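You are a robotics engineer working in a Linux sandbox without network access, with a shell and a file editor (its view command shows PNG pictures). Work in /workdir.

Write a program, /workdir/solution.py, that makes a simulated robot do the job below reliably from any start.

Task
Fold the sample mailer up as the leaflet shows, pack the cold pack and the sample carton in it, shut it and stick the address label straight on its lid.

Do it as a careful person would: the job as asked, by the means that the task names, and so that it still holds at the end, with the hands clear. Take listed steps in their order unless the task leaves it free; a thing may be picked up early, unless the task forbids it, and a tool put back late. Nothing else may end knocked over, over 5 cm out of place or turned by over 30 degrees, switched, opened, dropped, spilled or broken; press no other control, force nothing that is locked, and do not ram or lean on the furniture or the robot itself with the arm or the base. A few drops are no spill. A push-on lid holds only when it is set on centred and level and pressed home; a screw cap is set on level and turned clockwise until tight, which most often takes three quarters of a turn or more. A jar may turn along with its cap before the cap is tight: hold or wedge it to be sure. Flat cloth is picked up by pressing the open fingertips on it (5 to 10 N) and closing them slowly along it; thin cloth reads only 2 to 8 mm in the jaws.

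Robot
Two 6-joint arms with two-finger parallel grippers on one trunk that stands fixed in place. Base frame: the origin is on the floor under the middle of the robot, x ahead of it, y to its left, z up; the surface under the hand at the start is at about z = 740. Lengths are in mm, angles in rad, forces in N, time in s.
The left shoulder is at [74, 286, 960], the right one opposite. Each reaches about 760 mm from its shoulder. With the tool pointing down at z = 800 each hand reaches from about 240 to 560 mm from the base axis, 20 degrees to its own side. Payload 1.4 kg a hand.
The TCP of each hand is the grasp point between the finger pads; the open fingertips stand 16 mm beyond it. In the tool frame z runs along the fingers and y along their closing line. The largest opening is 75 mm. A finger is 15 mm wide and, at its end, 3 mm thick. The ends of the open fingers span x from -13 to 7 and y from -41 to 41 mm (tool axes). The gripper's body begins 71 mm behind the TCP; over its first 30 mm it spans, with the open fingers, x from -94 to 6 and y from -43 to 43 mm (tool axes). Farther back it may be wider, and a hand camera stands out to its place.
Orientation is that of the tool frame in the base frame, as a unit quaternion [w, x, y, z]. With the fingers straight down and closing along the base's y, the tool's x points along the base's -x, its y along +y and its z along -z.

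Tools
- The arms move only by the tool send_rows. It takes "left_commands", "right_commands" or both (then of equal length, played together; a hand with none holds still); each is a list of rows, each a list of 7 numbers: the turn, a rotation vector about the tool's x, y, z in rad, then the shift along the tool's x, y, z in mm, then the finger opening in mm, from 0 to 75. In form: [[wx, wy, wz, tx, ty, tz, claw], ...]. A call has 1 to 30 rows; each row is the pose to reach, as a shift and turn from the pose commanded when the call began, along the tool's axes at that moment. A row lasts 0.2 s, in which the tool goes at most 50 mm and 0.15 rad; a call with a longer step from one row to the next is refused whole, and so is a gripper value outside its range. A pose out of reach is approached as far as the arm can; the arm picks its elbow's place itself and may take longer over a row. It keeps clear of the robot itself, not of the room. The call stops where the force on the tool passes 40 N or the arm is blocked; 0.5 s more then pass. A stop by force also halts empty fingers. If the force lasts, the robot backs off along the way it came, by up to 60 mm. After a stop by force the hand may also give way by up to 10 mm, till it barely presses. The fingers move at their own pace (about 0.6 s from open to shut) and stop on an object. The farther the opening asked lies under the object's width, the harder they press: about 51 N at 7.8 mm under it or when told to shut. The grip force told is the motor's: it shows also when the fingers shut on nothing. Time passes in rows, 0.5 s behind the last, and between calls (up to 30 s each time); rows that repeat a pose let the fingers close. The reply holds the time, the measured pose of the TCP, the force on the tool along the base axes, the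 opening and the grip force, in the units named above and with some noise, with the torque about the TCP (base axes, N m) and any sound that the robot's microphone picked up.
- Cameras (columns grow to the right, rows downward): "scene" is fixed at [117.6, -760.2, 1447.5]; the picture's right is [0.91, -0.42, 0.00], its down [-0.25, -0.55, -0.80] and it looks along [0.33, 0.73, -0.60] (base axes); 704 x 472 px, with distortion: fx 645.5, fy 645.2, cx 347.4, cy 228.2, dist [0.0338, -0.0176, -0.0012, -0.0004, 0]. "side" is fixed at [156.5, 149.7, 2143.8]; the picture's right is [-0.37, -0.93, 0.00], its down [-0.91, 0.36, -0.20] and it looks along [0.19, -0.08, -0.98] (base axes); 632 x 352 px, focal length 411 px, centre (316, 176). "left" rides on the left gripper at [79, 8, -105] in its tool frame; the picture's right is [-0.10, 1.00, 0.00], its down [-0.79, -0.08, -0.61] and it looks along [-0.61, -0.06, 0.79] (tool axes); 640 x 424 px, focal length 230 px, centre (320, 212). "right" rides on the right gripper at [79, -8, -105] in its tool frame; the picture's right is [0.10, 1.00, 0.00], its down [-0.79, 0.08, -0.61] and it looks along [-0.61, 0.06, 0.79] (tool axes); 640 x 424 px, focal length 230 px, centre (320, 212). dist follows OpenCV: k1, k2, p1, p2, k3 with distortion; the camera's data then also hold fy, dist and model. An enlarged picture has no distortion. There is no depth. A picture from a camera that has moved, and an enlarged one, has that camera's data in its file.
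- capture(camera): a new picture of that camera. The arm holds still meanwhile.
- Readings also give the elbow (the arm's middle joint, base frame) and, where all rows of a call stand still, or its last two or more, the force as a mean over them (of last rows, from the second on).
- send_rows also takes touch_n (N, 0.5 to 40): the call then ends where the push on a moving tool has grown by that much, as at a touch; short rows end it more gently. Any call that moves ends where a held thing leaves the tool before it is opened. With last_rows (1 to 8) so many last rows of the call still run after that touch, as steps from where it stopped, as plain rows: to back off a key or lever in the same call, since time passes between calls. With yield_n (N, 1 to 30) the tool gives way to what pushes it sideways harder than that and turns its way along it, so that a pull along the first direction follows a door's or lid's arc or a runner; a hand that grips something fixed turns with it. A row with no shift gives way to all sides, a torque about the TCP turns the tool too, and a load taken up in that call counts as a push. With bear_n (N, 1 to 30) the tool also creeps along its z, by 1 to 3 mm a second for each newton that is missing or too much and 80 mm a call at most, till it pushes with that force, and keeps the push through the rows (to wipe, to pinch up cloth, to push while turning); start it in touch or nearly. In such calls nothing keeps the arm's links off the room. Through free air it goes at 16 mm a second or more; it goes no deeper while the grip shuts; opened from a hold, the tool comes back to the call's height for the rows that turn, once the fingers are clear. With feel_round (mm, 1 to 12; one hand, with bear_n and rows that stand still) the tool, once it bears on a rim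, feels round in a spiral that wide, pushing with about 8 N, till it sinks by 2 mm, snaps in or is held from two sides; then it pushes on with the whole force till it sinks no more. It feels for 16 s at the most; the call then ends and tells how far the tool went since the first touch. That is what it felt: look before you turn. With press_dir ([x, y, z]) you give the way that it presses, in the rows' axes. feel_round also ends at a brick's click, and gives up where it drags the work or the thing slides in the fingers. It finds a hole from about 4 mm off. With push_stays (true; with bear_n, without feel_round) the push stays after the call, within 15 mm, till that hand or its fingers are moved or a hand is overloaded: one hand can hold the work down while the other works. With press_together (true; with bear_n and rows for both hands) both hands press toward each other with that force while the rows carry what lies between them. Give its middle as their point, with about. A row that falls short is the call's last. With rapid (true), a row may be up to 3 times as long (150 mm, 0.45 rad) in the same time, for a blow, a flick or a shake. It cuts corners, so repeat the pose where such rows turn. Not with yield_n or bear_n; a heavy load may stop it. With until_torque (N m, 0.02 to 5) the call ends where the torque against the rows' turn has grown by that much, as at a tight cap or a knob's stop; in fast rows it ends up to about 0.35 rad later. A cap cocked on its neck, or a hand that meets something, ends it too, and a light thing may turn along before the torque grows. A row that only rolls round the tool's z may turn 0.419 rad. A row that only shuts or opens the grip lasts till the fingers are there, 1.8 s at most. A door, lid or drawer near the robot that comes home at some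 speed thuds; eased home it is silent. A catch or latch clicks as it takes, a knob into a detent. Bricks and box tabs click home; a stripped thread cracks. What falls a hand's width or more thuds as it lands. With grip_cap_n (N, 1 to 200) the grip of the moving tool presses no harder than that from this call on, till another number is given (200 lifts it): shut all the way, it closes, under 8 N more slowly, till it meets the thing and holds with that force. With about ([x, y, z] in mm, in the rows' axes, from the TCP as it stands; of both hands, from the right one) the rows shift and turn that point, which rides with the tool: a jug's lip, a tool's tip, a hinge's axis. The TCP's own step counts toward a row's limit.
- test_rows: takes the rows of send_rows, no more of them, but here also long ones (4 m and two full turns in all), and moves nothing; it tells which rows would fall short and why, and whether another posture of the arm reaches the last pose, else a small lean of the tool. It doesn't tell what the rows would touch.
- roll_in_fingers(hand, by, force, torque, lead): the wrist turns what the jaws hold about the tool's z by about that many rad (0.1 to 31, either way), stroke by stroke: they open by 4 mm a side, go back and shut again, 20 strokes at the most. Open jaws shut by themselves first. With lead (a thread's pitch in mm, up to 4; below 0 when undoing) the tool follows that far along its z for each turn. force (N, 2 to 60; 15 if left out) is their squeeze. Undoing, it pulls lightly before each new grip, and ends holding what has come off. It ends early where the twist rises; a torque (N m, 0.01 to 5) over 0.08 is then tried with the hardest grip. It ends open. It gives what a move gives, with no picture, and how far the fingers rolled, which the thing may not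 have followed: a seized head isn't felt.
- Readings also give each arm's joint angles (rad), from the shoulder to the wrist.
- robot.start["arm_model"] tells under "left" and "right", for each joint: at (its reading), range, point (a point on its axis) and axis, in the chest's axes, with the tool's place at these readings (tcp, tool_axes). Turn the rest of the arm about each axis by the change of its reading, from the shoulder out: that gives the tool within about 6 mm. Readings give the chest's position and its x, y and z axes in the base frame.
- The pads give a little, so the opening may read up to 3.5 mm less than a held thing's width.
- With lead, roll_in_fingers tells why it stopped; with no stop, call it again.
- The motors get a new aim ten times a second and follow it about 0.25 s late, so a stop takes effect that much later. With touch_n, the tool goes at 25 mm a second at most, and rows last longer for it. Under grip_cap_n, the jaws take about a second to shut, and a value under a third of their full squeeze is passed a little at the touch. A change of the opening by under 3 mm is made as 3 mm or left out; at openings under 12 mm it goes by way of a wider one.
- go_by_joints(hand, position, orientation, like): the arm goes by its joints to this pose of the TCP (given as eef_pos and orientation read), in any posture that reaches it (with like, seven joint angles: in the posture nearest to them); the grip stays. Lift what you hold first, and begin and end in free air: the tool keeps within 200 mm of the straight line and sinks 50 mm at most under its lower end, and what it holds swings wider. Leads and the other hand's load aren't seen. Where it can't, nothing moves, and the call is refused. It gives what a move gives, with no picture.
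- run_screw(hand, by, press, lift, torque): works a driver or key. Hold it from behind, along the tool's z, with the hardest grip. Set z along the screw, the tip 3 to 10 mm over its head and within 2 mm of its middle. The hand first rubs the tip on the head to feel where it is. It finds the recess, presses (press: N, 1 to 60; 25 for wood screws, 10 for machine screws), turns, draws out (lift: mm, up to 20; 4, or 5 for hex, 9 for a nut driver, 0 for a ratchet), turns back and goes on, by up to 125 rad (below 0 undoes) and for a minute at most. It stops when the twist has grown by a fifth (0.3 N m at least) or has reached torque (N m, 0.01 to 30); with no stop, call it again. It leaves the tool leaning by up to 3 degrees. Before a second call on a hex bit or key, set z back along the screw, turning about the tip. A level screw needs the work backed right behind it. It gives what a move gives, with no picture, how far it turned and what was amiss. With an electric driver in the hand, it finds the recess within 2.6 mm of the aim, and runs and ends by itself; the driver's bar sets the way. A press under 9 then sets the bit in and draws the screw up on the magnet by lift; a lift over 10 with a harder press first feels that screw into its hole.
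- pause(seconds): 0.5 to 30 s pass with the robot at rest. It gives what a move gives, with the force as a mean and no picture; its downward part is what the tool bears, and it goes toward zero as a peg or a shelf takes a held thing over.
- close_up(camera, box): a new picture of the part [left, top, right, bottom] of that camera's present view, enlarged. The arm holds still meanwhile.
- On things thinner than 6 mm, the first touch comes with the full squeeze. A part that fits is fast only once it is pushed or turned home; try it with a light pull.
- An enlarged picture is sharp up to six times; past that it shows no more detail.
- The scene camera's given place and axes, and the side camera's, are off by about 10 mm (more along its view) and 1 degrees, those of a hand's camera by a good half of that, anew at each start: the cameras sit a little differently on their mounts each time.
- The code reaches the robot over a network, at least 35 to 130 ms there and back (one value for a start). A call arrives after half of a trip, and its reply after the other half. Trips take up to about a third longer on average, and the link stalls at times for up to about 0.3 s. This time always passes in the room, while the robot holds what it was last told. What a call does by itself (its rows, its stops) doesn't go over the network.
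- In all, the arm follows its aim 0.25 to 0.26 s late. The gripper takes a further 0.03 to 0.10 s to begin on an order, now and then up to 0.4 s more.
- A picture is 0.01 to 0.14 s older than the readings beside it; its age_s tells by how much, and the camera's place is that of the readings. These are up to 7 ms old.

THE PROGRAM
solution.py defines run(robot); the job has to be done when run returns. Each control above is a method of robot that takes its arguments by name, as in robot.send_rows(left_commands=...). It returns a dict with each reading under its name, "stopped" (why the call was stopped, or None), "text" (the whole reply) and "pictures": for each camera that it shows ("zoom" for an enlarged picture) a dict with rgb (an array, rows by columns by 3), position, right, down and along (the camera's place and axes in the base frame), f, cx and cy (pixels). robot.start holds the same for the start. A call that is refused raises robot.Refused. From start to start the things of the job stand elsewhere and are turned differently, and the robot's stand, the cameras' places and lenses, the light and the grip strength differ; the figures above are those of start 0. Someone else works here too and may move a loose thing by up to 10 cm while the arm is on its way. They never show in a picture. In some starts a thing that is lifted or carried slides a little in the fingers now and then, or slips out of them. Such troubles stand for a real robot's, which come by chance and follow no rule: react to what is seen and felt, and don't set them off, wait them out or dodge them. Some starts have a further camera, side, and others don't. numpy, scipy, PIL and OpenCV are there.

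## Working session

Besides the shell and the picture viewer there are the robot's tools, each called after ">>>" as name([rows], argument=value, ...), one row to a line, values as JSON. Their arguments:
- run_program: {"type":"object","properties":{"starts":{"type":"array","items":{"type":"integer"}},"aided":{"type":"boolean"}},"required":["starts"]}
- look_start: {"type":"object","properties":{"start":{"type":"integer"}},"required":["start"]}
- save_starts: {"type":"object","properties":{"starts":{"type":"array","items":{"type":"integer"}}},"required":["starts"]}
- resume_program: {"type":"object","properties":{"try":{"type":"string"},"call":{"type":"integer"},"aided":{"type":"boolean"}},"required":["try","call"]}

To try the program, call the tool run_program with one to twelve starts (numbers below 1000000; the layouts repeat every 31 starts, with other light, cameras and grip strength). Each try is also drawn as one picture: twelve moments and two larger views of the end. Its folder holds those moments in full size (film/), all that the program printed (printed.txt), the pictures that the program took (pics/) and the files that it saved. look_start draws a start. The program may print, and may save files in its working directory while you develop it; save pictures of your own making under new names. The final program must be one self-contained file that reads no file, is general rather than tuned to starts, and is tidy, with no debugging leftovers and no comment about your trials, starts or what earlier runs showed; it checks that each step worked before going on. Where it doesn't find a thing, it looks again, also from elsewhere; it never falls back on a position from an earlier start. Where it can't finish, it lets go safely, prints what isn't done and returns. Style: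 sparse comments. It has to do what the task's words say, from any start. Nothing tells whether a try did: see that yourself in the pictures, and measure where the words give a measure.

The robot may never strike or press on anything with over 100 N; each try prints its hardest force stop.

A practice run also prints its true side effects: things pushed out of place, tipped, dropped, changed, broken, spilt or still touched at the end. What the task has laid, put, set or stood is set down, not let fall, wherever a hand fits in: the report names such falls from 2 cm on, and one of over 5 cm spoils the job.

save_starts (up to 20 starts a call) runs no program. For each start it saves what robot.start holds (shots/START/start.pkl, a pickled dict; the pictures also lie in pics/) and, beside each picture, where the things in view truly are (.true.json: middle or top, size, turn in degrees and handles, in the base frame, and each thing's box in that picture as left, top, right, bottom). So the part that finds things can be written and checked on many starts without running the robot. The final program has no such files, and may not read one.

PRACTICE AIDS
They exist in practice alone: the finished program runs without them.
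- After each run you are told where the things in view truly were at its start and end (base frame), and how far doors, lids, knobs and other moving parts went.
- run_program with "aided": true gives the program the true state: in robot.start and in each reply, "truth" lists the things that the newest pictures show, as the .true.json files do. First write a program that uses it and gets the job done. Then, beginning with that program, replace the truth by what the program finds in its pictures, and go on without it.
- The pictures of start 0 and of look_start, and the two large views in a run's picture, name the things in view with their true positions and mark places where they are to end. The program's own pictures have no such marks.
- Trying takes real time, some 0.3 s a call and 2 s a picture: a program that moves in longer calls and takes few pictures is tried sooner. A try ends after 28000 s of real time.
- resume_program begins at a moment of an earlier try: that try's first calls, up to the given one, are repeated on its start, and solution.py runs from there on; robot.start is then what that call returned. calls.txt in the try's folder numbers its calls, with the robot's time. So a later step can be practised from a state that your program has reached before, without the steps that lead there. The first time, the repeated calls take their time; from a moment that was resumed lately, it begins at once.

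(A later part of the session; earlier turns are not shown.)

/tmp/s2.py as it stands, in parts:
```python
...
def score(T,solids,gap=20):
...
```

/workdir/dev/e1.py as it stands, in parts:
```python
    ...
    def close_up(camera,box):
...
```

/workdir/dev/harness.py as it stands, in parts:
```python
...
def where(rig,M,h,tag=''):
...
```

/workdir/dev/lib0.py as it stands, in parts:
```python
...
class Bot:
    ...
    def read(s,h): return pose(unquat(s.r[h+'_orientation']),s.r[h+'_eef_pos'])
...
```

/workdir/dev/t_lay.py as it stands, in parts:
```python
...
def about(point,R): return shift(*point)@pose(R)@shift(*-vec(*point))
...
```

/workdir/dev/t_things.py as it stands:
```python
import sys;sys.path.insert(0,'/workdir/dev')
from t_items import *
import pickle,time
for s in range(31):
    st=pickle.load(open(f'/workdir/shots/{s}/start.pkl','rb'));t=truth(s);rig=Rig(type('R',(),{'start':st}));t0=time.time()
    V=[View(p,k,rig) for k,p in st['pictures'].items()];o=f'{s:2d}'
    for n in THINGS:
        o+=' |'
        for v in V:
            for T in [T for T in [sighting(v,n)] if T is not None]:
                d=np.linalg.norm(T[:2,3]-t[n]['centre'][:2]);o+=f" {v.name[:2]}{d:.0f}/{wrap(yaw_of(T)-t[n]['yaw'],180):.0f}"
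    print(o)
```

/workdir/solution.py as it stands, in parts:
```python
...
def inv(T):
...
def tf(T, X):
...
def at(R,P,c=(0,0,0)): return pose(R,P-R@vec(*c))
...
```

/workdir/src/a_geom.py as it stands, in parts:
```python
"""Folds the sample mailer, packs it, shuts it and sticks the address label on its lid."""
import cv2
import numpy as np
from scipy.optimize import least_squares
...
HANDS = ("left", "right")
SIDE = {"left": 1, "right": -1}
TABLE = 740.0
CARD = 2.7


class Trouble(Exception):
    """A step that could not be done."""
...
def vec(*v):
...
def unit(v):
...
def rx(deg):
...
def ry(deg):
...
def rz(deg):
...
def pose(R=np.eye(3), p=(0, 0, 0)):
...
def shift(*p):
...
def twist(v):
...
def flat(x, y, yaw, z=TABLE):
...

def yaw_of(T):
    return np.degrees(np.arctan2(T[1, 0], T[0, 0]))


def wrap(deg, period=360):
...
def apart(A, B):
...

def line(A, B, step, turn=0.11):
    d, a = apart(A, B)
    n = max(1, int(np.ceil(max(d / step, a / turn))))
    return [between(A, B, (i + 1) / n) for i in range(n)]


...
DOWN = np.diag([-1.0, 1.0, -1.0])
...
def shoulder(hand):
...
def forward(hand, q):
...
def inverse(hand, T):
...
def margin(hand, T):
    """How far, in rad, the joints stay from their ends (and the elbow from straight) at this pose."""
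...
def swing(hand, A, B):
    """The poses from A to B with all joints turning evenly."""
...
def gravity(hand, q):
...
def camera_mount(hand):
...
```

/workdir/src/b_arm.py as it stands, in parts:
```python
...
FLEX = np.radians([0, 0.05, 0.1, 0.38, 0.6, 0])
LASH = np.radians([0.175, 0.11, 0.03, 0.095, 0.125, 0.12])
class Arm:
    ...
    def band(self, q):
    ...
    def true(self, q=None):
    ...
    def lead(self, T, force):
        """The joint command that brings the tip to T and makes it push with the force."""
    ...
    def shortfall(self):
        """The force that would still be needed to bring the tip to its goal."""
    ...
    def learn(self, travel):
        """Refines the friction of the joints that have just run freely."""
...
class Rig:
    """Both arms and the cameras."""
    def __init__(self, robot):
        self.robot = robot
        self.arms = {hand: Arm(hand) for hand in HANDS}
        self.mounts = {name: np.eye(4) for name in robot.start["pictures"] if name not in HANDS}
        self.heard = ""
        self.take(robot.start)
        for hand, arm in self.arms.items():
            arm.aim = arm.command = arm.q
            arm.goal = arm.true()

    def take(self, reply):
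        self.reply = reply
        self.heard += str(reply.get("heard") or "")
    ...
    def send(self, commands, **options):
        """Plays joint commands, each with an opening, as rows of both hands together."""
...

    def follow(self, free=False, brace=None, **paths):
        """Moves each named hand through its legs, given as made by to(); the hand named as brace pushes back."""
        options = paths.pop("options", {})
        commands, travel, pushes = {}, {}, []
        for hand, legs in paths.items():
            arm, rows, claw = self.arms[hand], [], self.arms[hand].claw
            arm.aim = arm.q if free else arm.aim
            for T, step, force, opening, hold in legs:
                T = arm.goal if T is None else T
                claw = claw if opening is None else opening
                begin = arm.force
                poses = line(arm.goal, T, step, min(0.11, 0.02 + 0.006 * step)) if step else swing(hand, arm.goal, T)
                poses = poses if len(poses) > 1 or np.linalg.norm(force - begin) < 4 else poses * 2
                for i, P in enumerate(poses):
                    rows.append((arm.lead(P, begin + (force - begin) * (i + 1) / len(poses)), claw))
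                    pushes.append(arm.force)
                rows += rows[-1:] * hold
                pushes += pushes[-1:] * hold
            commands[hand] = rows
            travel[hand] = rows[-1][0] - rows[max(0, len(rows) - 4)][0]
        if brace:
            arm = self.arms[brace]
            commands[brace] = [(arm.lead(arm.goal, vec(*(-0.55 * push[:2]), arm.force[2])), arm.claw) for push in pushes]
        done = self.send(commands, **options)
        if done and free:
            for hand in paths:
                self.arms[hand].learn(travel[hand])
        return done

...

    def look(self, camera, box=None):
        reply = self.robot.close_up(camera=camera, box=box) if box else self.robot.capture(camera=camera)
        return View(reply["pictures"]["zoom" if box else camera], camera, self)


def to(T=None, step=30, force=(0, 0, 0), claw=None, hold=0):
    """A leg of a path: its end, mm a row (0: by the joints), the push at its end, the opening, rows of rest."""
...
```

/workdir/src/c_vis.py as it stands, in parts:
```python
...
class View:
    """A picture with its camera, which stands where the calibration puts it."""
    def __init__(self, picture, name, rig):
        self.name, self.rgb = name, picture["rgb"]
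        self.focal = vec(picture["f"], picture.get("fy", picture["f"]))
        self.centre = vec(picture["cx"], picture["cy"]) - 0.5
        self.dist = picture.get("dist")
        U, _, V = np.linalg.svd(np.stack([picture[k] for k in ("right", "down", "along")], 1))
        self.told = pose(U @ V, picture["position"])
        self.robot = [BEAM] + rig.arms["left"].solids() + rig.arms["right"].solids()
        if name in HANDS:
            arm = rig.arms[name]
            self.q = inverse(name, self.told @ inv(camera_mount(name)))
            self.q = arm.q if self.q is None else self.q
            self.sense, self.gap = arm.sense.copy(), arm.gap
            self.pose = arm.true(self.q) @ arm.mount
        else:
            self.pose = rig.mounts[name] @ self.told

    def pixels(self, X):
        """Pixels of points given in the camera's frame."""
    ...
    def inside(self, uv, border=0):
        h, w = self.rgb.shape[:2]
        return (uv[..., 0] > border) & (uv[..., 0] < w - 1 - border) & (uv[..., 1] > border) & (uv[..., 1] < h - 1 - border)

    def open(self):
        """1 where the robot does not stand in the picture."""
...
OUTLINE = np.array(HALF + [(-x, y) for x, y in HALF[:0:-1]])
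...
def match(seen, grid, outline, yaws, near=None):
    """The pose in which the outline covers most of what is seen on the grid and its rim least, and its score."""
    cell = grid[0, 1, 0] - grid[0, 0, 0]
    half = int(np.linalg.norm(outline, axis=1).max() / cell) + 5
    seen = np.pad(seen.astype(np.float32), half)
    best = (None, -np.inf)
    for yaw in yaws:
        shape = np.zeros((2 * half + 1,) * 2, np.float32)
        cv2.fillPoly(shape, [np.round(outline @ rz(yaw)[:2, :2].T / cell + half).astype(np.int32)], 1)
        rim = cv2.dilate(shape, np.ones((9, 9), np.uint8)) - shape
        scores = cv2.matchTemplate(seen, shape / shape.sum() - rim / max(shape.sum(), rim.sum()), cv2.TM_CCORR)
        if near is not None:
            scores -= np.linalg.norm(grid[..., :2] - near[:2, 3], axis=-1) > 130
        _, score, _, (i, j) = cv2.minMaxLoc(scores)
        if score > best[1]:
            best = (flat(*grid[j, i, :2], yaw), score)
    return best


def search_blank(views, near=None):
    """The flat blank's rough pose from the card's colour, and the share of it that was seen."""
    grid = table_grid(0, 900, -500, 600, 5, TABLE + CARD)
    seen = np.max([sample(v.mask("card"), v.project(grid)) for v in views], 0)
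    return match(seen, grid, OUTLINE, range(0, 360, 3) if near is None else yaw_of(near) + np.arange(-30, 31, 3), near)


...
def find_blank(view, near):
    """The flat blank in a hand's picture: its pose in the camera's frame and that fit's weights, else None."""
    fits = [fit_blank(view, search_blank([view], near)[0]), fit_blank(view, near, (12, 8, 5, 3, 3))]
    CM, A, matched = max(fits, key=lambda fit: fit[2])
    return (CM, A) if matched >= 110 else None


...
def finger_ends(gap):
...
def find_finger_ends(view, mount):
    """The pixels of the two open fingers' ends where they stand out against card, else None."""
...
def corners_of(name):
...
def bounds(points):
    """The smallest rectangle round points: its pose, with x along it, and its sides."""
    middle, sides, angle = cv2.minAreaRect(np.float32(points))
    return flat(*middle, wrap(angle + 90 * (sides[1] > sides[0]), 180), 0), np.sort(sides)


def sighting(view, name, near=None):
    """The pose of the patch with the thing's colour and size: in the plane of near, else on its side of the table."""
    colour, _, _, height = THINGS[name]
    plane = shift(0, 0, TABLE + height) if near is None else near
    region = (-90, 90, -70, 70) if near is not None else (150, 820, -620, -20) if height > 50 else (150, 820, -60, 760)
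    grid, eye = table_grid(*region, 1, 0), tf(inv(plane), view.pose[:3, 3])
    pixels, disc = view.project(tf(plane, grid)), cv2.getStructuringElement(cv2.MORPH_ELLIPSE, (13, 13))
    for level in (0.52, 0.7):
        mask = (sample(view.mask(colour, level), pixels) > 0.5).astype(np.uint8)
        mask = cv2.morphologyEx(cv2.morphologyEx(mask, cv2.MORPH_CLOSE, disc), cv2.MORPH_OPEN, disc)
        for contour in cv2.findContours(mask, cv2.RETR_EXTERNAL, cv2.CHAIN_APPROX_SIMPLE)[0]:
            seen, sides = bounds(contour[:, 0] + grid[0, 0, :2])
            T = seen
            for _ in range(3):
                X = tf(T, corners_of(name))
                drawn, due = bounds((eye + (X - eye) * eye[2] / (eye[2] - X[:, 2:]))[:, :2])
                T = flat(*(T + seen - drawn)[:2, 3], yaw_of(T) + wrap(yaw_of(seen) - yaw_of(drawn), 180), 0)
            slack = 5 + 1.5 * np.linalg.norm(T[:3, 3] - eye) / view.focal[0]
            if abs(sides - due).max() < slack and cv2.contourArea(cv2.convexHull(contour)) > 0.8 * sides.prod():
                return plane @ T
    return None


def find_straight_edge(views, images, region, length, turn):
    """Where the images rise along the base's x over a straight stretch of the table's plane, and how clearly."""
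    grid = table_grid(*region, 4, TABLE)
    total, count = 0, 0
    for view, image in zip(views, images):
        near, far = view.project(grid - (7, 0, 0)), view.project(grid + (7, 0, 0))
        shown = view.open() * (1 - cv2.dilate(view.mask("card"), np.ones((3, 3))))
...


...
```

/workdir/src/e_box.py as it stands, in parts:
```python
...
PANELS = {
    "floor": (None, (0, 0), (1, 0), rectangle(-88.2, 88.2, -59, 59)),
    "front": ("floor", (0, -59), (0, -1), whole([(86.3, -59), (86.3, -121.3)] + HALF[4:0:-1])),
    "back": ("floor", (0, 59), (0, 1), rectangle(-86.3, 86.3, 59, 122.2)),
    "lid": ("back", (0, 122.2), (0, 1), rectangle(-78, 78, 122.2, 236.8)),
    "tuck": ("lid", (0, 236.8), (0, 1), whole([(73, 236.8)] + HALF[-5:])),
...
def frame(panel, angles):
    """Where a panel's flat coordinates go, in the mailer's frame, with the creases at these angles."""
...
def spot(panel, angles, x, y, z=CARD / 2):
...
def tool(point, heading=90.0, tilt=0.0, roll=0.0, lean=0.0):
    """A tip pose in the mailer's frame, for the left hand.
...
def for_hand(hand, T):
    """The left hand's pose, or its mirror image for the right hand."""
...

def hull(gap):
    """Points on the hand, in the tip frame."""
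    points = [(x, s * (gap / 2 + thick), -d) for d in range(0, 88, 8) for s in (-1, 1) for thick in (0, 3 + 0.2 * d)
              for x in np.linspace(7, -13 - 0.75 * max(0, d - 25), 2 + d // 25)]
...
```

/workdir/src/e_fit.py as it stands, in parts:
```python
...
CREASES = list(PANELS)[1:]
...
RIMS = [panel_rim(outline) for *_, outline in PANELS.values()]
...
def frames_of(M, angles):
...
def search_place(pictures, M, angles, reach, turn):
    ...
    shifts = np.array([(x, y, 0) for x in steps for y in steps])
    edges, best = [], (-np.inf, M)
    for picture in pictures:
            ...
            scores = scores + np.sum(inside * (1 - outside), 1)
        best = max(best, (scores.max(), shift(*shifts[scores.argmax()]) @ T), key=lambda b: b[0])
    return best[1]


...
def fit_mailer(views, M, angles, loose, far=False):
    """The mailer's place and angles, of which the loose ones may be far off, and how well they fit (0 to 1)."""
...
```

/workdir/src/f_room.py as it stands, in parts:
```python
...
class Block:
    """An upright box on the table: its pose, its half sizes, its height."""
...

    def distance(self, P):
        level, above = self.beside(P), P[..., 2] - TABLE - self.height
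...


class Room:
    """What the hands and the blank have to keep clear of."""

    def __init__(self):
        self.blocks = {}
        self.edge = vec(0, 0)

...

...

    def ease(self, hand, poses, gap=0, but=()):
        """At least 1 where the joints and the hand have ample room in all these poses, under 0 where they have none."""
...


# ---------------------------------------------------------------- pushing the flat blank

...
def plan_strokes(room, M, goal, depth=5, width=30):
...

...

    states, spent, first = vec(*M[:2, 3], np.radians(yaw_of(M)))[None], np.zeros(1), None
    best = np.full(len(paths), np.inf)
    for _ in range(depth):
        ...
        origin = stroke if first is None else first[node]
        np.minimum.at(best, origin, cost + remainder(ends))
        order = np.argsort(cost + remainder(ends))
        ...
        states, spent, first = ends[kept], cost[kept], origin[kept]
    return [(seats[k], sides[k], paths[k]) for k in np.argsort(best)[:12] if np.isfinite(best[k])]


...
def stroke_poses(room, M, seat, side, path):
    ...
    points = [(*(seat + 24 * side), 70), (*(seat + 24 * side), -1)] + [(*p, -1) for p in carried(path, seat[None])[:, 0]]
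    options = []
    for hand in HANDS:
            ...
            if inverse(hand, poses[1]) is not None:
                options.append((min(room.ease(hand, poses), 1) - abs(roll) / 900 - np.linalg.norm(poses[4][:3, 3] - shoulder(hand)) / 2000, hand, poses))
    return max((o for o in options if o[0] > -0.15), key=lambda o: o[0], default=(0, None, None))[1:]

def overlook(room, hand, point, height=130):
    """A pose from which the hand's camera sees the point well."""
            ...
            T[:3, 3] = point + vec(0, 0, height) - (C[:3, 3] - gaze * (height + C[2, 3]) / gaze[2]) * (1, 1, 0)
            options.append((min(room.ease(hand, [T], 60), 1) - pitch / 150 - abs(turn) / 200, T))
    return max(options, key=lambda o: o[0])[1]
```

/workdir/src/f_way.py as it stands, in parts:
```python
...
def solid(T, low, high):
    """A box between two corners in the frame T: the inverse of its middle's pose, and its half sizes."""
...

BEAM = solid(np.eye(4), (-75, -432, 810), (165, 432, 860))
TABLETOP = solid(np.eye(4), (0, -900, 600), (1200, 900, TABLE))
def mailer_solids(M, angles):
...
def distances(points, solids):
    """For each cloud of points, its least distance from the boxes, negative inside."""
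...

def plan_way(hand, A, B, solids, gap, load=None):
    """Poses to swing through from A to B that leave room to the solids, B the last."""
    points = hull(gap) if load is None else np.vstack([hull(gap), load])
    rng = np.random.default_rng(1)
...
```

```bash
cd /workdir; python3 - <<'E'
s=open('src/c_vis.py').read()
a=s.index('            T = seen\n');b=s.index('                return plane @ T\n')
s=s[:a]+'''            T = seen
            for _ in range(3):
                X = tf(T, corners_of(name))
                drawn = tf(inv(seen), eye + (X - eye) * eye[2] / (eye[2] - X[:, 2:]))[:, :2]
                top, whole = [np.array([P.min(0), P.max(0)]) for P in (drawn[1::2], drawn)]
                least, most = np.ptp(top, axis=0), np.ptp(whole, axis=0)
                lit = np.clip((sides - least) / (most - least + 0.1), 0, 1)
                T = T @ shift(*-(top + lit * (whole - top)).mean(0), 0)
            slack = 4 + 1.5 * np.linalg.norm(T[:3, 3] - eye) / view.focal[0]
            if max(*(least - sides), *(sides - most)) < slack and cv2.contourArea(cv2.convexHull(contour)) > 0.8 * sides.prod():
'''+s[b:]
s=s.replace("flat(*middle, wrap(angle + 90 * (sides[1] > sides[0]), 180), 0), np.sort(sides)","flat(*middle, wrap(angle + 90 * (sides[1] > sides[0]), 180), 0), np.sort(sides)[::-1]")
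open('src/c_vis.py','w').write(s)
E
python3 dev/t_things.py | sed 's/\/-*[0-9]*//g' | paste - - | cut -c1-200
```

```text
 0 | sc35 ri26 le6 | sc31 ri22 le15 si11 | sc16 le28 si17	 1 | sc26 ri53 si5 | sc29 ri32 si4 | sc19 si12
 2 | sc46 si27 | ri33 le24 | sc19 ri21 si22	 3 | sc4 ri95 le10 si14 | sc6 si14 | sc23 si21
 4 | si2 | sc74 ri22 si4 | sc30 si14	 5 | sc32 ri72 le6 si6 | sc31 ri68 si4 | sc20 si6
 6 | sc20 ri30 | sc17 ri31 le8 | sc40 si16	 7 | sc20 si8 | sc20 ri35 si16 | ri25 le77 si4
 8 | sc3 ri16 le3 si6 | sc3 ri26 le10 si12 | sc391 ri20 si6	 9 | sc32 le24 si12 | sc25 le21 si13 | si14
10 | sc40 ri71 si12 | ri48 le19 si16 | sc18 ri39 si5	11 | sc7 le28 si16 | sc9 le17 si15 | sc5 le60 si17
12 | sc13 le6 si7 | sc14 ri13 le9 | sc14 le12 si10	13 | sc25 ri27 le28 si14 | sc28 le8 | sc43 le69 si11
14 | sc8 ri47 si13 | sc9 le9 si11 | si8	15 | sc7 ri24 si7 | sc9 si8 | ri28 si3
16 | sc10 ri37 | sc11 ri36 le15 | sc17 ri27 si18	17 | le14 si15 | sc27 le17 si13 | sc49 si8
18 | sc28 | sc22 ri11 le6 | si4	19 | sc6 ri22 le23 | sc5 ri23 le15 | sc12 ri16 le18 si13
20 | sc15 le33 | sc19 | sc31 ri16 si8	21 | sc10 ri83 le55 si1 | sc10 le55 si4 | sc25 si4
22 | sc36 ri47 si6 | sc30 si6 | ri23 si10	23 | sc49 si9 | le10 | ri5 si11
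24 | sc16 le36 si10 | sc16 le21 | sc3 si9	25 | sc48 ri13 le4 si15 | ri5 si17 | sc17 ri32 si10
26 | sc17 ri22 le36 si2 | sc15 le24 si3 | sc9 ri18 si3	27 | le7 si14 | sc20 le5 | le52 si12
28 | ri45 | ri19 le18 | sc31 ri24 si18	29 | sc24 le7 | ri24 le7 si3 | sc6 le39 si3
30 | sc41 ri4 le18 | sc41 le28 si11 | ri1 si17	
```

```bash
cd /workdir; cat dev/e31.py dev/e32.py; for r in 047 051 052; do echo "== $r"; sed -n '/^def run(robot)/,$p' runs/${r}_start16/solution.py | cut -c1-220; grep -h -E "reloc|floor" runs/${r}_start16/printed.txt | cut -c1-150; done; grep -h reloc runs/055_start16/printed.txt runs/060_start16/printed.txt| cut -c1-170
```

```text
def run(robot):
    robot,(rig,b)=restore(robot);NAMES[:]=['FW','BW']
    G=b.goal('left');L=lambda k:hinged(-59,k*-1+90)@G
    def st(tag):
        t=b.tip('right')[:3,3];print(tag,ang(rig,*NAMES),'tip',t,'Fz %.0f grip %.0f gap %.1f'%(rig.reply['right_wrist_force'][2],rig.reply['right_gripper_force'],rig.arms['right'].gap))
    first=True
    for fw,y,z,lean,cap in ((90,13,20,35,5),(82,12,21,35,8),(82,12,21,35,200),(76,14,23,42,8)):
        P=lambda z,y=y:tool((-85,y,z),0,0,90,lean)
        print('--',fw,y,z,lean,cap)
        b.do(left=[to(L(fw),3,(0,0,-8))])
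        if first: b.do(free=True,right=[to(backed(P(z),110),0,claw=30),to(backed(P(z),50),15),to(P(z),6,hold=1)])
        else: b.do(right=[to(P(z),4,hold=1)])
        first=False;st('over')
        b.do(options={'grip_cap_n':cap},right=[to(claw=0,hold=12)]);st('shut')
        b.do(right=[to(P(z-6),2,(0,0,-8),hold=1)],left=[to(L((fw+92)/2),2,(0,0,-8))]);st('half')
        b.do(right=[to(P(z-12),2,(0,0,-16),hold=2)],left=[to(L(93),2,(0,0,-8))]);st('down')
        b.do(options={'grip_cap_n':200},right=[to(force=(0,0,-4)),to(claw=24,hold=3),to(force=(0,0,0))])
def run(robot):
    robot,(rig,b)=restore(robot);NAMES[:]=['FW','BW']
    G=b.goal('left');L=lambda k:hinged(-59,k*-1+90)@G
    def st(tag): print(tag,rig.reply['t'],ang(rig,*NAMES),'gap',rig.arms['left'].gap)
    for dwell in (0,30,90):
        while dwell>0: rig.take(robot.pause(seconds=30));dwell-=30
        st('held')
        b.do(left=[to(force=(0,0,-2)),to(claw=75,hold=5)]);st('open')
        rig.take(robot.pause(seconds=10));st('later')
        b.do(left=[to(claw=0,hold=6),to(force=(0,0,-10))])
== 047
def run(robot):
    robot,(rig,b)=restore(robot);b.angles['back']=83
    take_front(b,'left');centre(b,'left',flat(385,90,-90));b.angles['front']=90
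    NAMES[:]=['BW','RBE']
    fold_ear(b,'right','back',160);relocate(b,'be');NAMES[:]=['BW','RFE']
    fold_ear(b,'right','front',160);relocate(b,'fe')
    b.angles['back']=min(b.angles['back'],74);right_back(b,'right');relocate(b,'righted');print(ang(rig,'BW'))
    checkpoint('ears',robot,(rig,b));NAMES[:]=['FW','BW','RFE','RBE']
    P=lambda z,y=8:tool((-85,y,z),0,0,90,26)
    b.do(free=True,right=[to(backed(P(20),110),0,claw=44),to(backed(P(20),50),15),to(P(20),6,hold=1)]);wh(b,'right',ang(rig,*NAMES));pk(b,'over',(60,0,50),110)
    b.do(options={'grip_cap_n':12},right=[to(claw=0,hold=8)]);wh(b,'right',ang(rig,*NAMES))
    for z,f in((15,6),(10,12),(7,16)):
        b.do(right=[to(P(z),3,(0,0,-f),hold=2)]);wh(b,'right',ang(rig,*NAMES))
    b.do(options={'grip_cap_n':200},right=[to(force=(0,0,-10),hold=5)]);wh(b,'right',ang(rig,*NAMES))
    b.do(left=[to(),to(claw=30,hold=3),to(backed(b.goal('left'),70),12)]);wh(b,'right',ang(rig,*NAMES));pk(b,'held',(60,0,50),110);relocate(b,'held')
    checkpoint('both',robot,(rig,b))
reloc up [14.   0.7] -0.9 FW=90 LBE=-11 RBE=-15
reloc centred [6.5 0.7] -0.3 FW=90 BW=81 LBE=-11
reloc be [-1. -1.] 0.0 FW=89 LBE=-11 RBE=85
reloc fe [-0.2 -0.7] -0.1 FW=89 LBE=-11 RFE=89 RBE=85
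reloc righted [-8.8  1.7] 2.0 FW=90 BW=77 LBE=-11 RFE=89
reloc held [-0.  -0.2] -0.1 FW=91 BW=80 RFE=92 RBE=92
== 051
def run(robot):
    robot,(rig,b)=restore(robot)
    pinch_ears(b,'right');let_go(b,'left');relocate(b,'held');b.angles.update(front=90,back=90);checkpoint('both',robot,(rig,b))
    NAMES[:]=['BW','LBE'];fold_ear(b,'left','back',160);NAMES[:]=['FW','LFE'];fold_ear(b,'left','front',160);relocate(b,'ears');checkpoint('ears',robot,(rig,b))
    roll_side(b,'left');checkpoint('left',robot,(rig,b))
    if b.angles.get('left outer',90)<80: return
    take_side(b,'left');let_go(b,'right',24,110);relocate(b,'swapped');checkpoint('swap',robot,(rig,b))
    roll_side(b,'right');pk(b,'box');checkpoint('box',robot,(rig,b))
  floor 4.9 BW 77 right goal [-85.   13.6  15.4] is [-83.9  14.3  16.1] F [ 0.2 -0.2 -0.9] gap 33.9
reloc held [ 0.1 -0.1] 0.0 FW=87 BW=90 RFE=90 RBE=90
reloc ears [0.2 0.3] -0.2 FW=87 BW=90 LFE=90 RFE=90 RBE=90
reloc set [-2.7  5.6] -1.4 FW=87 BW=90 LFE=90 LO=12 LT=7 LI=6 RFE=88 RBE=88
reloc side [0.5 0.1] 0.1 FW=90 BW=90 LFE=90 LBE=80 LO=6 RFE=88 RBE=89
== 052
def run(robot):
    robot,(rig,b)=restore(robot);b.angles.update(front=87,back=90)
    NAMES[:]=['LBE'];fold_ear(b,'left','back',172);NAMES[:]=['LFE'];fold_ear(b,'left','front',164);relocate(b,'ears');checkpoint('ears',robot,(rig,b))
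    roll_side(b,'left');checkpoint('left',robot,(rig,b))
    if b.angles.get('left outer',90)<80: return
    take_side(b,'left');let_go(b,'right',24,110);relocate(b,'swapped');checkpoint('swap',robot,(rig,b))
    roll_side(b,'right');pk(b,'box');checkpoint('box',robot,(rig,b))
reloc ears [0.7 1.2] -0.8 FW=87 BW=90 LFE=91 RFE=90 RBE=90
reloc set [-4.1  5.1] -1.4 FW=86 BW=89 LFE=91 LO=13 LT=7 LI=6 RFE=87 RBE=88
reloc side [0.7 0.2] -0.0 LFE=90 LBE=90 LO=90 LT=69 LI=109 RFE=88 RBE=88
reloc swapped [-0.  -0.2] -0.1 FW=83 BW=90 LFE=90 LBE=90 LO=90 LT=68 LI=112 RFE=88 RBE=86
reloc set [-3.4 -0.5] 0.7 FW=83 BW=90 LFE=90 LBE=90 LO=90 LT=68 LI=112 RO=10 RT=5 RI=5
reloc side [-0.6  0.2] 0.3 LFE=90 LBE=90 LO=90 LT=69 LI=111 RFE=89 RBE=86 RO=50 RT=48 RI=60
reloc set [-3.7  5.6] -1.2 FW=87 BW=90 LFE=91 LO=13 LT=7 LI=6 RFE=88 RBE=88
reloc swapped [0.6 0.1] -0.1 FW=87 BW=90 LFE=90 LBE=90 LO=90 LT=82 LI=99 RFE=88 RBE=86
reloc set [-3.6  1.2] 1.0 FW=87 BW=90 LFE=90 LBE=90 LO=90 LT=82 LI=99 RFE=88 RO=10 RT=6 RI=5
reloc free [1.  1.1] 0.1 FW=89 BW=90 LFE=90 LBE=90 LO=90 LT=82 LI=97 RT=81
reloc pressed [0.8 0.3] 0.2 LFE=90 LO=90 LT=90 LI=90 RFE=90 RBE=90 RO=90 RT=95 RI=86
reloc held [-1.4 -0.2] -0.4 FW=89 BW=90 LO=90 LT=90 RO=90 RT=94 RI=86
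reloc tuck [-2.4 -3. ] 1.1 FW=89 BW=89 TK=88 LT=90 LI=90 RO=90 RT=94 RI=86
reloc swap [12.2  1.1] 1.8 BW=90 TK=80 LO=90 LT=90 LI=90 LW=172 RO=90 RT=94 RI=86
reloc done [ 3.  -0.1] -0.7 BW=90 TK=80 LO=90 LT=90 LI=90 LW=104 RO=90 RT=94 RI=86 RW=93
reloc  [-0.1  0.1] -0.1 FW=90 BW=91 LID=10 TK=80 LT=90 LI=90 LW=103 RO=90 RT=94 RI=86 RW=93
reloc  [-0.1  0.1] -0.1 FW=90 BW=91 LID=17 TK=89 LT=90 LI=90 LW=103 RO=90 RT=94 RI=86 RW=93
```

```bash
cd /workdir; python3 - <<'E'
s=open('src/a_geom.py').read()
s=s.replace('''def yaw_of(T):''','''def about(point, R):
    return shift(*point) @ pose(R) @ shift(*-vec(*point))


def raised(T, height):
    return shift(0, 0, height) @ T


def backed(T, distance):
    return T @ shift(0, 0, -distance)


def yaw_of(T):''').replace('''CARD = 2.7
''','''CARD = 2.7
UP = np.array([0.0, 0.0, 1.0])
''')
s=s.replace('''def line(A, B''','''def best(options):
    """The option with the highest score, which comes first in it."""
    return max(options, key=lambda option: option[0])


def line(A, B''')
open('src/a_geom.py','w').write(s)

s=open('src/e_box.py').read()
s=s.replace('''def hull(gap):
    """Points on the hand, in the tip frame."""''','''@functools.cache
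def hull(gap, depth=0):
    """Points on the hand, in the tip frame, from that far behind the tip on."""''').replace("for d in range(0, 88, 8) for s","for d in range(depth, 88, 8) for s")
open('src/e_box.py','w').write(s)
s=open('src/a_geom.py').read().replace('import cv2\n','import functools\n\nimport cv2\n');open('src/a_geom.py','w').write(s)

s=open('src/f_way.py').read()
s=s.replace("(-75, -432, 810), (165, 432, 860)","(-75, -436, 805), (170, 436, 865)")
s=s.replace('''def plan_way(''','''def ease(hand, poses, solids, points):
    """1 where the joints and these points of the hand have ample room in all poses, under 0 where they have none."""
    joints = (min(margin(hand, T) for T in poses) - 0.05) / 0.3
    return joints if joints < 0 else min(1, joints, distances(np.array([tf(T, points) for T in poses]), solids).min() / 25)


def plan_way(''').replace("points = hull(gap) if load is None else np.vstack([hull(gap), load])","points = hull(gap) if load is None else np.vstack([hull(gap), load])")
open('src/f_way.py','w').write(s)

s=open('src/f_room.py').read()
a=s.index('    def distance(self, P):');b=s.index('class Room:')
s=s[:a].rstrip()+'\n\n\n'+s[b:]
a=s.index('        self.blocks = {}');b=s.index('# ---------------------------------------------------------------- pushing')
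s=s[:a]+'''        self.blocks = {"feeder": Block(flat(500, -340, 0), (270, 280), 80), "leaflet": Block(flat(800, 0, 0), (160, 500), 260)}
        self.edge = flat(250, 0, 0)

    def inland(self, P):
        return (P - self.edge[:2, 3]) @ self.edge[:2, 0]

    def solids(self, but=None):
        return [BEAM] + [block.solid() for name, block in self.blocks.items() if name != but]


'''+s[b:]
s=s.replace("min(room.ease(hand, poses), 1) -","ease(hand, poses, room.solids(), hull(0)) -")
s=s.replace("def overlook(room, hand, point, height=130):","def overlook(solids, hand, point, height=130):").replace("min(room.ease(hand, [T], 60), 1) -","ease(hand, [T], solids, hull(60)) -").replace("    return max(options, key=lambda o: o[0])[1]","    return best(options)[1]")
s=s.replace("    best = np.full(len(paths), np.inf)","    least = np.full(len(paths), np.inf)").replace("np.minimum.at(best,","np.minimum.at(least,").replace("np.argsort(best)[:12] if np.isfinite(best[k])","np.argsort(least)[:12] if np.isfinite(least[k])")
open('src/f_room.py','w').write(s)

s=open('src/c_vis.py').read()
a=s.index("    best = (None, -np.inf)");b=s.index("def search_blank")
s=s[:a]+s[a:b].replace("    best = (None, -np.inf)","    options = []").replace('''        if score > best[1]:
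            best = (flat(*grid[j, i, :2], yaw), score)
    return best''','''        options.append((score, flat(*grid[j, i, :2], yaw)))
    return best(options)''')+s[b:]
s=s.replace("The pose in which the outline covers most of what is seen on the grid and its rim least, and its score.","The score and the pose in which the outline covers most of what is seen on the grid, and its rim least.")
s=s.replace("The flat blank's rough pose from the card's colour, and the share of it that was seen.","The share of the flat blank that shows by the card's colour, and its rough pose.").replace("search_blank([view], near)[0]","search_blank([view], near)[1]")
s=s.replace("Where the images rise along the base's x over a straight stretch of the table's plane, and how clearly.","How clearly, and where, the images rise along the base's x over a straight stretch of the table's plane.")
open('src/c_vis.py','w').write(s)
s=open('src/e_fit.py').read()
s=s.replace("edges, best = [], (-np.inf, M)","edges, options = [], []").replace("        best = max(best, (scores.max(), shift(*shifts[scores.argmax()]) @ T), key=lambda b: b[0])\n    return best[1]","        options.append((scores.max(), shift(*shifts[scores.argmax()]) @ T))\n    return best(options)[1]")
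open('src/e_fit.py','w').write(s)

s=open('src/b_arm.py').read()
a=s.index('    def look(self, camera');b=s.index('def to(')
s=s[:a]+'''    def look(self, camera):
        view = View(self.robot.capture(camera=camera)["pictures"][camera], camera, self)
        self.lenses[camera] = view
        return view

    def zoom(self, camera, points):
        """An enlarged picture that takes in the points, or None where the camera does not face them."""
        lens = self.lenses[camera]
        place = self.tip(camera) @ self.arms[camera].mount if camera in HANDS else self.mounts[camera] @ lens.told
        X = tf(inv(place), points)
        uv, size = lens.pixels(X), vec(*lens.size)
        if np.mean((X[:, 2] > 20) & lens.inside(uv)) < 0.2:
            return None
        low, high = np.clip(uv.min(0), 0, size), np.clip(uv.max(0), 0, size)
        half = size * np.clip(((high - low) / size).max(), 0.2, 1) / 2
        middle = np.clip((low + high) / 2, half, size - half)
        box = np.r_[middle - half, middle + half].round().astype(int).tolist()
        return View(self.robot.close_up(camera=camera, box=box)["pictures"]["zoom"], camera, self)


'''+s[b:]
s=s.replace('''        view = View(self.robot.capture(camera=camera)["pictures"][camera], camera, self)
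        self.lenses[camera] = view
        return view
''','''        return View(self.robot.capture(camera=camera)["pictures"][camera], camera, self)
''')
s=s.replace('''            arm.goal = arm.true()

    def take''','''            arm.goal = arm.true()
        self.lenses = {name: View(picture, name, self) for name, picture in robot.start["pictures"].items()}

    def take''')
open('src/b_arm.py','w').write(s)
s=open('src/c_vis.py').read()
s=s.replace('''        self.name, self.rgb = name, picture["rgb"]
''','''        self.name, self.rgb, self.size = name, picture["rgb"], picture["rgb"].shape[1::-1]
''').replace("        h, w = self.rgb.shape[:2]\n","        w, h = self.size\n")
open('src/c_vis.py','w').write(s)
E
cat > src/d_cal.py <<'E'


# ---------------------------------------------------------------- calibration

def aimed(point, yaw=0.0, pitch=0.0, lean=0.0):
    """A tip pose: fingers down, leant outward by pitch and leftward by lean, then turned by yaw."""
    return pose(rz(yaw) @ ry(-pitch) @ rx(lean) @ DOWN, point)


def park(hand):
    return aimed((230, 470 * SIDE[hand], 940), 35 * SIDE[hand])


ARM_SPREAD = [0.012] * 3 + [0.025] * 3 + [0.008] * 3 + [4] * 3 + [0.005] * 3 + [4] * 3
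CAMERA_SPREAD = [0.015] * 3 + [15] * 3


class Survey:
    """Calibrates the arms and all cameras on the flat blank, wherever it has lain."""

    def __init__(self, rig):
        self.rig, self.places, self.sights = rig, [], []
        self.spread = np.concatenate([ARM_SPREAD] * 2 + [CAMERA_SPREAD] * len(rig.mounts))
        self.unknowns = np.zeros(len(self.spread))

    def moved(self, M):
        self.places.append(vec(M[0, 3], M[1, 3], yaw_of(M)))

    def blank(self):
        return flat(*self.places[-1])

    def add(self, view):
        found = view and find_blank(view, self.blank())
        if found:
            spread = 0.3 * np.linalg.inv(found[1]) + np.diag([0.0012 ** 2] * 3 + [0.4 ** 2] * 3)
            ends = find_finger_ends(view, self.rig.arms[view.name].mount) if view.name in HANDS else None
            view.rgb = None
            self.sights.append((view, len(self.places) - 1, found[0], np.linalg.cholesky(np.linalg.inv(spread)).T, ends))

    def add_fixed(self):
        for name in self.rig.mounts:
            self.add(self.rig.zoom(name, tf(self.blank(), np.c_[1.25 * OUTLINE - (0, 15), 0 * OUTLINE[:, 0]])))

    def apply(self, x):
        self.unknowns, self.places = x[:len(self.spread)], list(x[len(self.spread):].reshape(-1, 3))
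        for (hand, arm), u in zip(self.rig.arms.items(), x[:36].reshape(2, 18)):
            arm.offsets, arm.mount = u[:6], camera_mount(hand) @ twist(u[6:12])
            arm.base = shift(*shoulder(hand)) @ twist(u[12:]) @ shift(*-shoulder(hand))
        for name, u in zip(self.rig.mounts, self.unknowns[36:].reshape(-1, 6)):
            told = self.rig.lenses[name].told
            self.rig.mounts[name] = told @ twist(u) @ inv(told)

    def solve(self):
        """Fits all that is unknown; tells whether the pictures then agree."""
        bent = [FLEX * gravity(v.name, v.q) - LASH * v.sense if v.name in HANDS else None for v, *_ in self.sights]

        def misses(x):
            self.apply(x)
            out = [self.unknowns / self.spread]
            for (view, place, CM, weight, ends), give in zip(self.sights, bent):
                arm = self.rig.arms.get(view.name)
                if arm:
                    camera = arm.base @ forward(view.name, view.q + arm.offsets + give) @ arm.mount
                else:
                    camera = self.rig.mounts[view.name] @ view.told
                E = inv(camera @ CM) @ flat(*self.places[place])
                out.append(weight @ np.r_[cv2.Rodrigues(E[:3, :3])[0].ravel(), E[:3, 3]])
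                if ends is not None:
                    out.append((view.pixels(tf(inv(arm.mount), finger_ends(view.gap))) - ends).ravel() / 0.6)
            return np.concatenate(out)

        x = np.concatenate([self.unknowns] + self.places)
        scale = np.r_[self.spread, np.ones(3 * len(self.places))]
        fit = least_squares(misses, x, loss="soft_l1", f_scale=2, x_scale=scale, max_nfev=20)
        self.apply(fit.x)
        for arm in self.rig.arms.values():
            arm.goal = arm.true(arm.aim)
        self.misfit = np.sqrt(np.mean(fit.fun ** 2))
        return self.misfit < 4 and all(sum(view.name == hand for view, *_ in self.sights) >= 4 for hand in HANDS)

    def tour(self, hand, count, solids):
        """Takes pictures of the blank from postures that differ as much as they can."""
        rig, rng = self.rig, np.random.default_rng(len(self.sights))
        centre = tf(self.blank(), (0, 50, 0))
        poses = []
        for _ in range(1500):
            point = centre + vec(rng.uniform(-170, 70), rng.uniform(-150, 150), rng.uniform(70, 150))
            T = aimed(point, rng.uniform(-90, 90) - 35 * SIDE[hand], rng.uniform(-15, 50), rng.uniform(-35, 35))
            C = T @ camera_mount(hand)
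            gaze = unit(C[:3, 2] - 0.25 * C[:3, 1])
            hit = C[:3, 3] + gaze * (TABLE - C[2, 3]) / gaze[2]
            if gaze[2] < -0.65 and np.linalg.norm(hit - centre) < 90 and margin(hand, T) > 0.2:
                if distances(tf(T, hull(60)), solids) > 40:
                    poses.append(T)
        seen = [view.q for view, *_ in self.sights if view.name == hand] or [rig.arms[hand].q]
        for _ in range(min(count, len(poses))):
            T = max(poses, key=lambda T: min(np.linalg.norm(inverse(hand, T) - q) for q in seen))
            way = plan_way(hand, rig.arms[hand].goal, T, solids, 60)
            rig.follow(free=True, **{hand: [to(P, 0, claw=60) for P in way] + [to(hold=1)]})
            seen.append(rig.arms[hand].q)
            self.add(rig.look(hand))
E
cat > src/g_bench.py <<'E'


# ---------------------------------------------------------------- working on the mailer

# N mm a degree that the creases take while they spring.
STIFF = {"front": 5.5, "back": 5.5, "lid": 4.7, "tuck": 4.4, "ear": 1.7, "outer": 3.5, "top": 3.5, "inner": 3.5, "wing": 3.2}
FINGER = np.array([(x, s * (3 + 0.2 * d), -d) for d in range(0, 50, 2) for s in (-1, 1) for x in (7, 0, -8 - 0.2 * d)], float)


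def other(hand):
    return HANDS[hand == "left"]


def hinged(y, angle):
    return about((0, y, 0), rx(angle))


def against(panel, angles, x, y, *attitude):
    """The pose in which the shut fingers touch the panel's outer face at this place."""
    T = tool(spot(panel, angles, x, y, 0), *attitude)
    F = frame(panel, angles)
    points, outline = tf(inv(F) @ T, FINGER), PANELS[panel][3].astype(np.float32)
    depth = max([z for x, y, z in points if cv2.pointPolygonTest(outline, (x, y), False) >= 0], default=0)
    return shift(*(-depth * F[:3, 2])) @ T


def capped(newtons):
    return {"grip_cap_n": newtons}


class Bench:
    """Moves given in the mailer's frame for the left hand; the right hand makes their mirror image."""

    def __init__(self, robot):
        self.rig, self.room = Rig(robot), Room()
        self.M, self.angles = None, dict.fromkeys(CREASES, 0.0)

    def moment(self, crease, angle):
        """What it takes to bend a crease this far from where it rests."""
        return STIFF[crease.split()[-1]] * max(0, min(angle - self.angles[crease], 0.443 * angle + 5))

    def bent(self, crease, angle):
        """Notes the set that a crease keeps after being bent this far."""
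        self.angles[crease] = max(self.angles[crease], 0.557 * (angle - 9))

    def axes(self, hand):
        return self.M[:3, :3] * (SIDE[hand], 1, 1)

    def place(self, hand, T):
        return self.M @ for_hand(hand, T)

    def tip(self, hand):
        return for_hand(hand, inv(self.M) @ self.rig.tip(hand))

    def goal(self, hand):
        return for_hand(hand, inv(self.M) @ self.rig.arms[hand].goal)

    def gap(self, hand):
        return self.rig.arms[hand].gap

    def do(self, hand, legs, free=False, braced=False, **options):
        """Follows legs; when braced, the other hand pushes back as it holds the mailer."""
        legs = [(None if T is None else self.place(hand, T), step, self.axes(hand) @ force, claw, hold)
                for T, step, force, claw, hold in legs]
        return self.rig.follow(hand, legs, free, other(hand) if braced else None, **options)

    def solids(self, hand, but=None):
        """All that this hand has to keep clear of."""
        return [TABLETOP] + self.room.solids(but) + mailer_solids(self.M, self.angles) + self.rig.arms[other(hand)].solids()

    def travel(self, hand, T, claw=None, load=None, but=None):
        """Takes the hand through free air to a pose given in the base frame."""
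        arm = self.rig.arms[hand]
        gap = round(max(arm.gap, arm.claw if claw is None else claw))
        for _ in range(2):
            way = plan_way(hand, arm.goal, T, self.solids(hand, but), gap, load)
            if self.rig.follow(hand, [to(P, 0, claw=claw) for P in way], free=True):
                return
        raise Trouble(f"the {hand} hand was stopped on its way")

    def approach(self, hand, claw, start, *legs):
        """Travels to a pose in the mailer's frame and goes on from there, still in free air."""
        self.travel(hand, self.place(hand, start), claw)
        self.do(hand, legs, free=True)

    def eased(self, hand):
        """Legs that take the push off."""
        return [to(force=self.axes(hand).T @ self.rig.arms[hand].force * 0.4), to()]

    def hold(self, hand, T, force):
        """Sets the shut fingers down at T and bears on it."""
        self.lift_off(hand)
        self.approach(hand, 0, raised(T, 45), to(raised(T, 12), 20))
        self.do(hand, [to(T, 4), to(force=-force / 2 * UP), to(force=-force * UP, hold=1)])

    def lift_off(self, hand, height=30):
        if self.rig.arms[hand].force.any():
            self.do(hand, self.eased(hand) + [to(raised(self.goal(hand), height), 12)])

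    def let_go(self, hand, claw=30, distance=75):
        self.do(hand, self.eased(hand) + [to(claw=claw, hold=3), to(backed(self.goal(hand), distance), 12)], **capped(200))

    def sweep(self, hand, stages, step=5):
        """Follows stages of (pose, panel axes, push in those axes), adding what the push falls short."""
        extra = np.zeros(3)
        for stage in stages:
            self.do(hand, [to(T, step, R @ (push + extra)) for T, R, push in stage], braced=True)
            _, R, push = stage[-1]
            short = R.T @ self.axes(hand).T @ self.rig.arms[hand].shortfall()
            extra = np.clip(extra + 0.8 * short, (-2, -2, -0.6 * push[2]), (2, 2, 2 + 0.6 * push[2]))

    def lookout(self, hand, headings=(15, 30, 0, 45)):
        """Takes the hand to where its camera sees the mailer from the side and above."""
        options = []
        for k, heading in enumerate(headings):
            for back, height in ((105, 215), (140, 200), (70, 250)):
                T = self.place(hand, shift(0, 20, 0) @ pose(rz(heading)) @ tool((-back, 0, height), 0, 22))
                options.append((ease(hand, [T], self.solids(hand), hull(60)) - k / 30 - abs(back - 105) / 700, T))
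        T = best(options)[1]
        if apart(T, self.rig.arms[hand].goal)[0] > 30:
            self.travel(hand, T, 60)
            self.rig.follow(hand, [to()])

    def pictures(self, room):
        outline = np.vstack([tf(F, np.c_[P, 0 * P[:, 0]]) for F, (P, _) in zip(frames_of(self.M, self.angles), RIMS)])[::8]
        points = np.vstack([outline + d for d in room * np.vstack([np.eye(3), -np.eye(3)[:2]])])
        return [view for view in (self.rig.zoom(name, points) for name in (*HANDS, *self.rig.mounts)) if view]

    def look(self, hands, *loose):
        """Finds the mailer's place and angles anew; the hands named are free to go and look."""
        for far, headings in ((False, (15, 30, 0, 45)), (True, (15, 30, 0, 45)), (True, (60, 75, 45))):
            for hand in hands:
                self.lookout(hand, headings)
            M, angles, share = fit_mailer(self.pictures(130 if far else 35), self.M, self.angles, loose, far)
            if share > 0.6:
                self.M, self.angles = M, angles
                return
        raise Trouble("the mailer does not lie as expected")
E
python3 - <<'E'
s=open('/workdir/src/b_arm.py').read()
a=s.index('    def follow(');b=s.index('    def look(')
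s=s[:a]+'''    def follow(self, hand, legs, free=False, brace=None, **options):
        """Moves the hand through legs made by to(); the hand named as brace pushes back."""
        arm, rows, pushes = self.arms[hand], [], []
        arm.aim, claw = arm.q if free else arm.aim, arm.claw
        for T, step, force, opening, hold in legs:
            T = arm.goal if T is None else T
            claw, begin = claw if opening is None else opening, arm.force
            poses = line(arm.goal, T, step, min(0.11, 0.02 + 0.006 * step)) if step else swing(hand, arm.goal, T)
            poses = poses if len(poses) > 1 or np.linalg.norm(force - begin) < 4 else poses * 2
            for i, P in enumerate(poses):
                rows.append((arm.lead(P, begin + (force - begin) * (i + 1) / len(poses)), claw))
                pushes.append(arm.force)
            rows += rows[-1:] * hold
            pushes += pushes[-1:] * hold
        commands = {hand: rows}
        if brace:
            holder = self.arms[brace]
            commands[brace] = [(holder.lead(holder.goal, vec(*(-0.55 * push[:2]), holder.force[2])), holder.claw) for push in pushes]
        done = self.send(commands, **options)
        if done and free:
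            arm.learn(rows[-1][0] - rows[max(0, len(rows) - 4)][0])
        return done

    def settle(self, hand, within=1.0):
        """Takes out what is left of the error in free air."""
        arm = self.arms[hand]
        for _ in range(3):
            if np.linalg.norm(arm.true()[:3, 3] - arm.goal[:3, 3]) < within:
                break
            left = arm.solve(arm.goal) + LASH * arm.sense - arm.q
            turn = (left * arm.sense < 0) & (abs(left) > 0.002)
            arm.sense = np.where(turn, -arm.sense, arm.sense)
            arm.aim = arm.solve(arm.goal) + LASH * arm.sense
            turned = arm.aim + 0.9 * arm.band(arm.q) * arm.sense + arm.bias
            self.send({hand: [(np.where(turn, turned, arm.command + np.clip(left, -0.02, 0.02)), arm.claw)] * 2})

'''+s[b:]
open('/workdir/src/b_arm.py','w').write(s)
s=open('/workdir/src/d_cal.py').read()
s=s.replace("rig.follow(free=True, **{hand: [to(P, 0, claw=60) for P in way] + [to(hold=1)]})","rig.follow(hand, [to(P, 0, claw=60) for P in way] + [to(hold=1)], free=True)")
open('/workdir/src/d_cal.py','w').write(s)
s=open('/workdir/src/g_bench.py').read()
s=s.replace('''def capped(newtons):
    return {"grip_cap_n": newtons}


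''','').replace("**capped(200)","grip_cap_n=200")
open('/workdir/src/g_bench.py','w').write(s)
E
```

```text
(no output)
```

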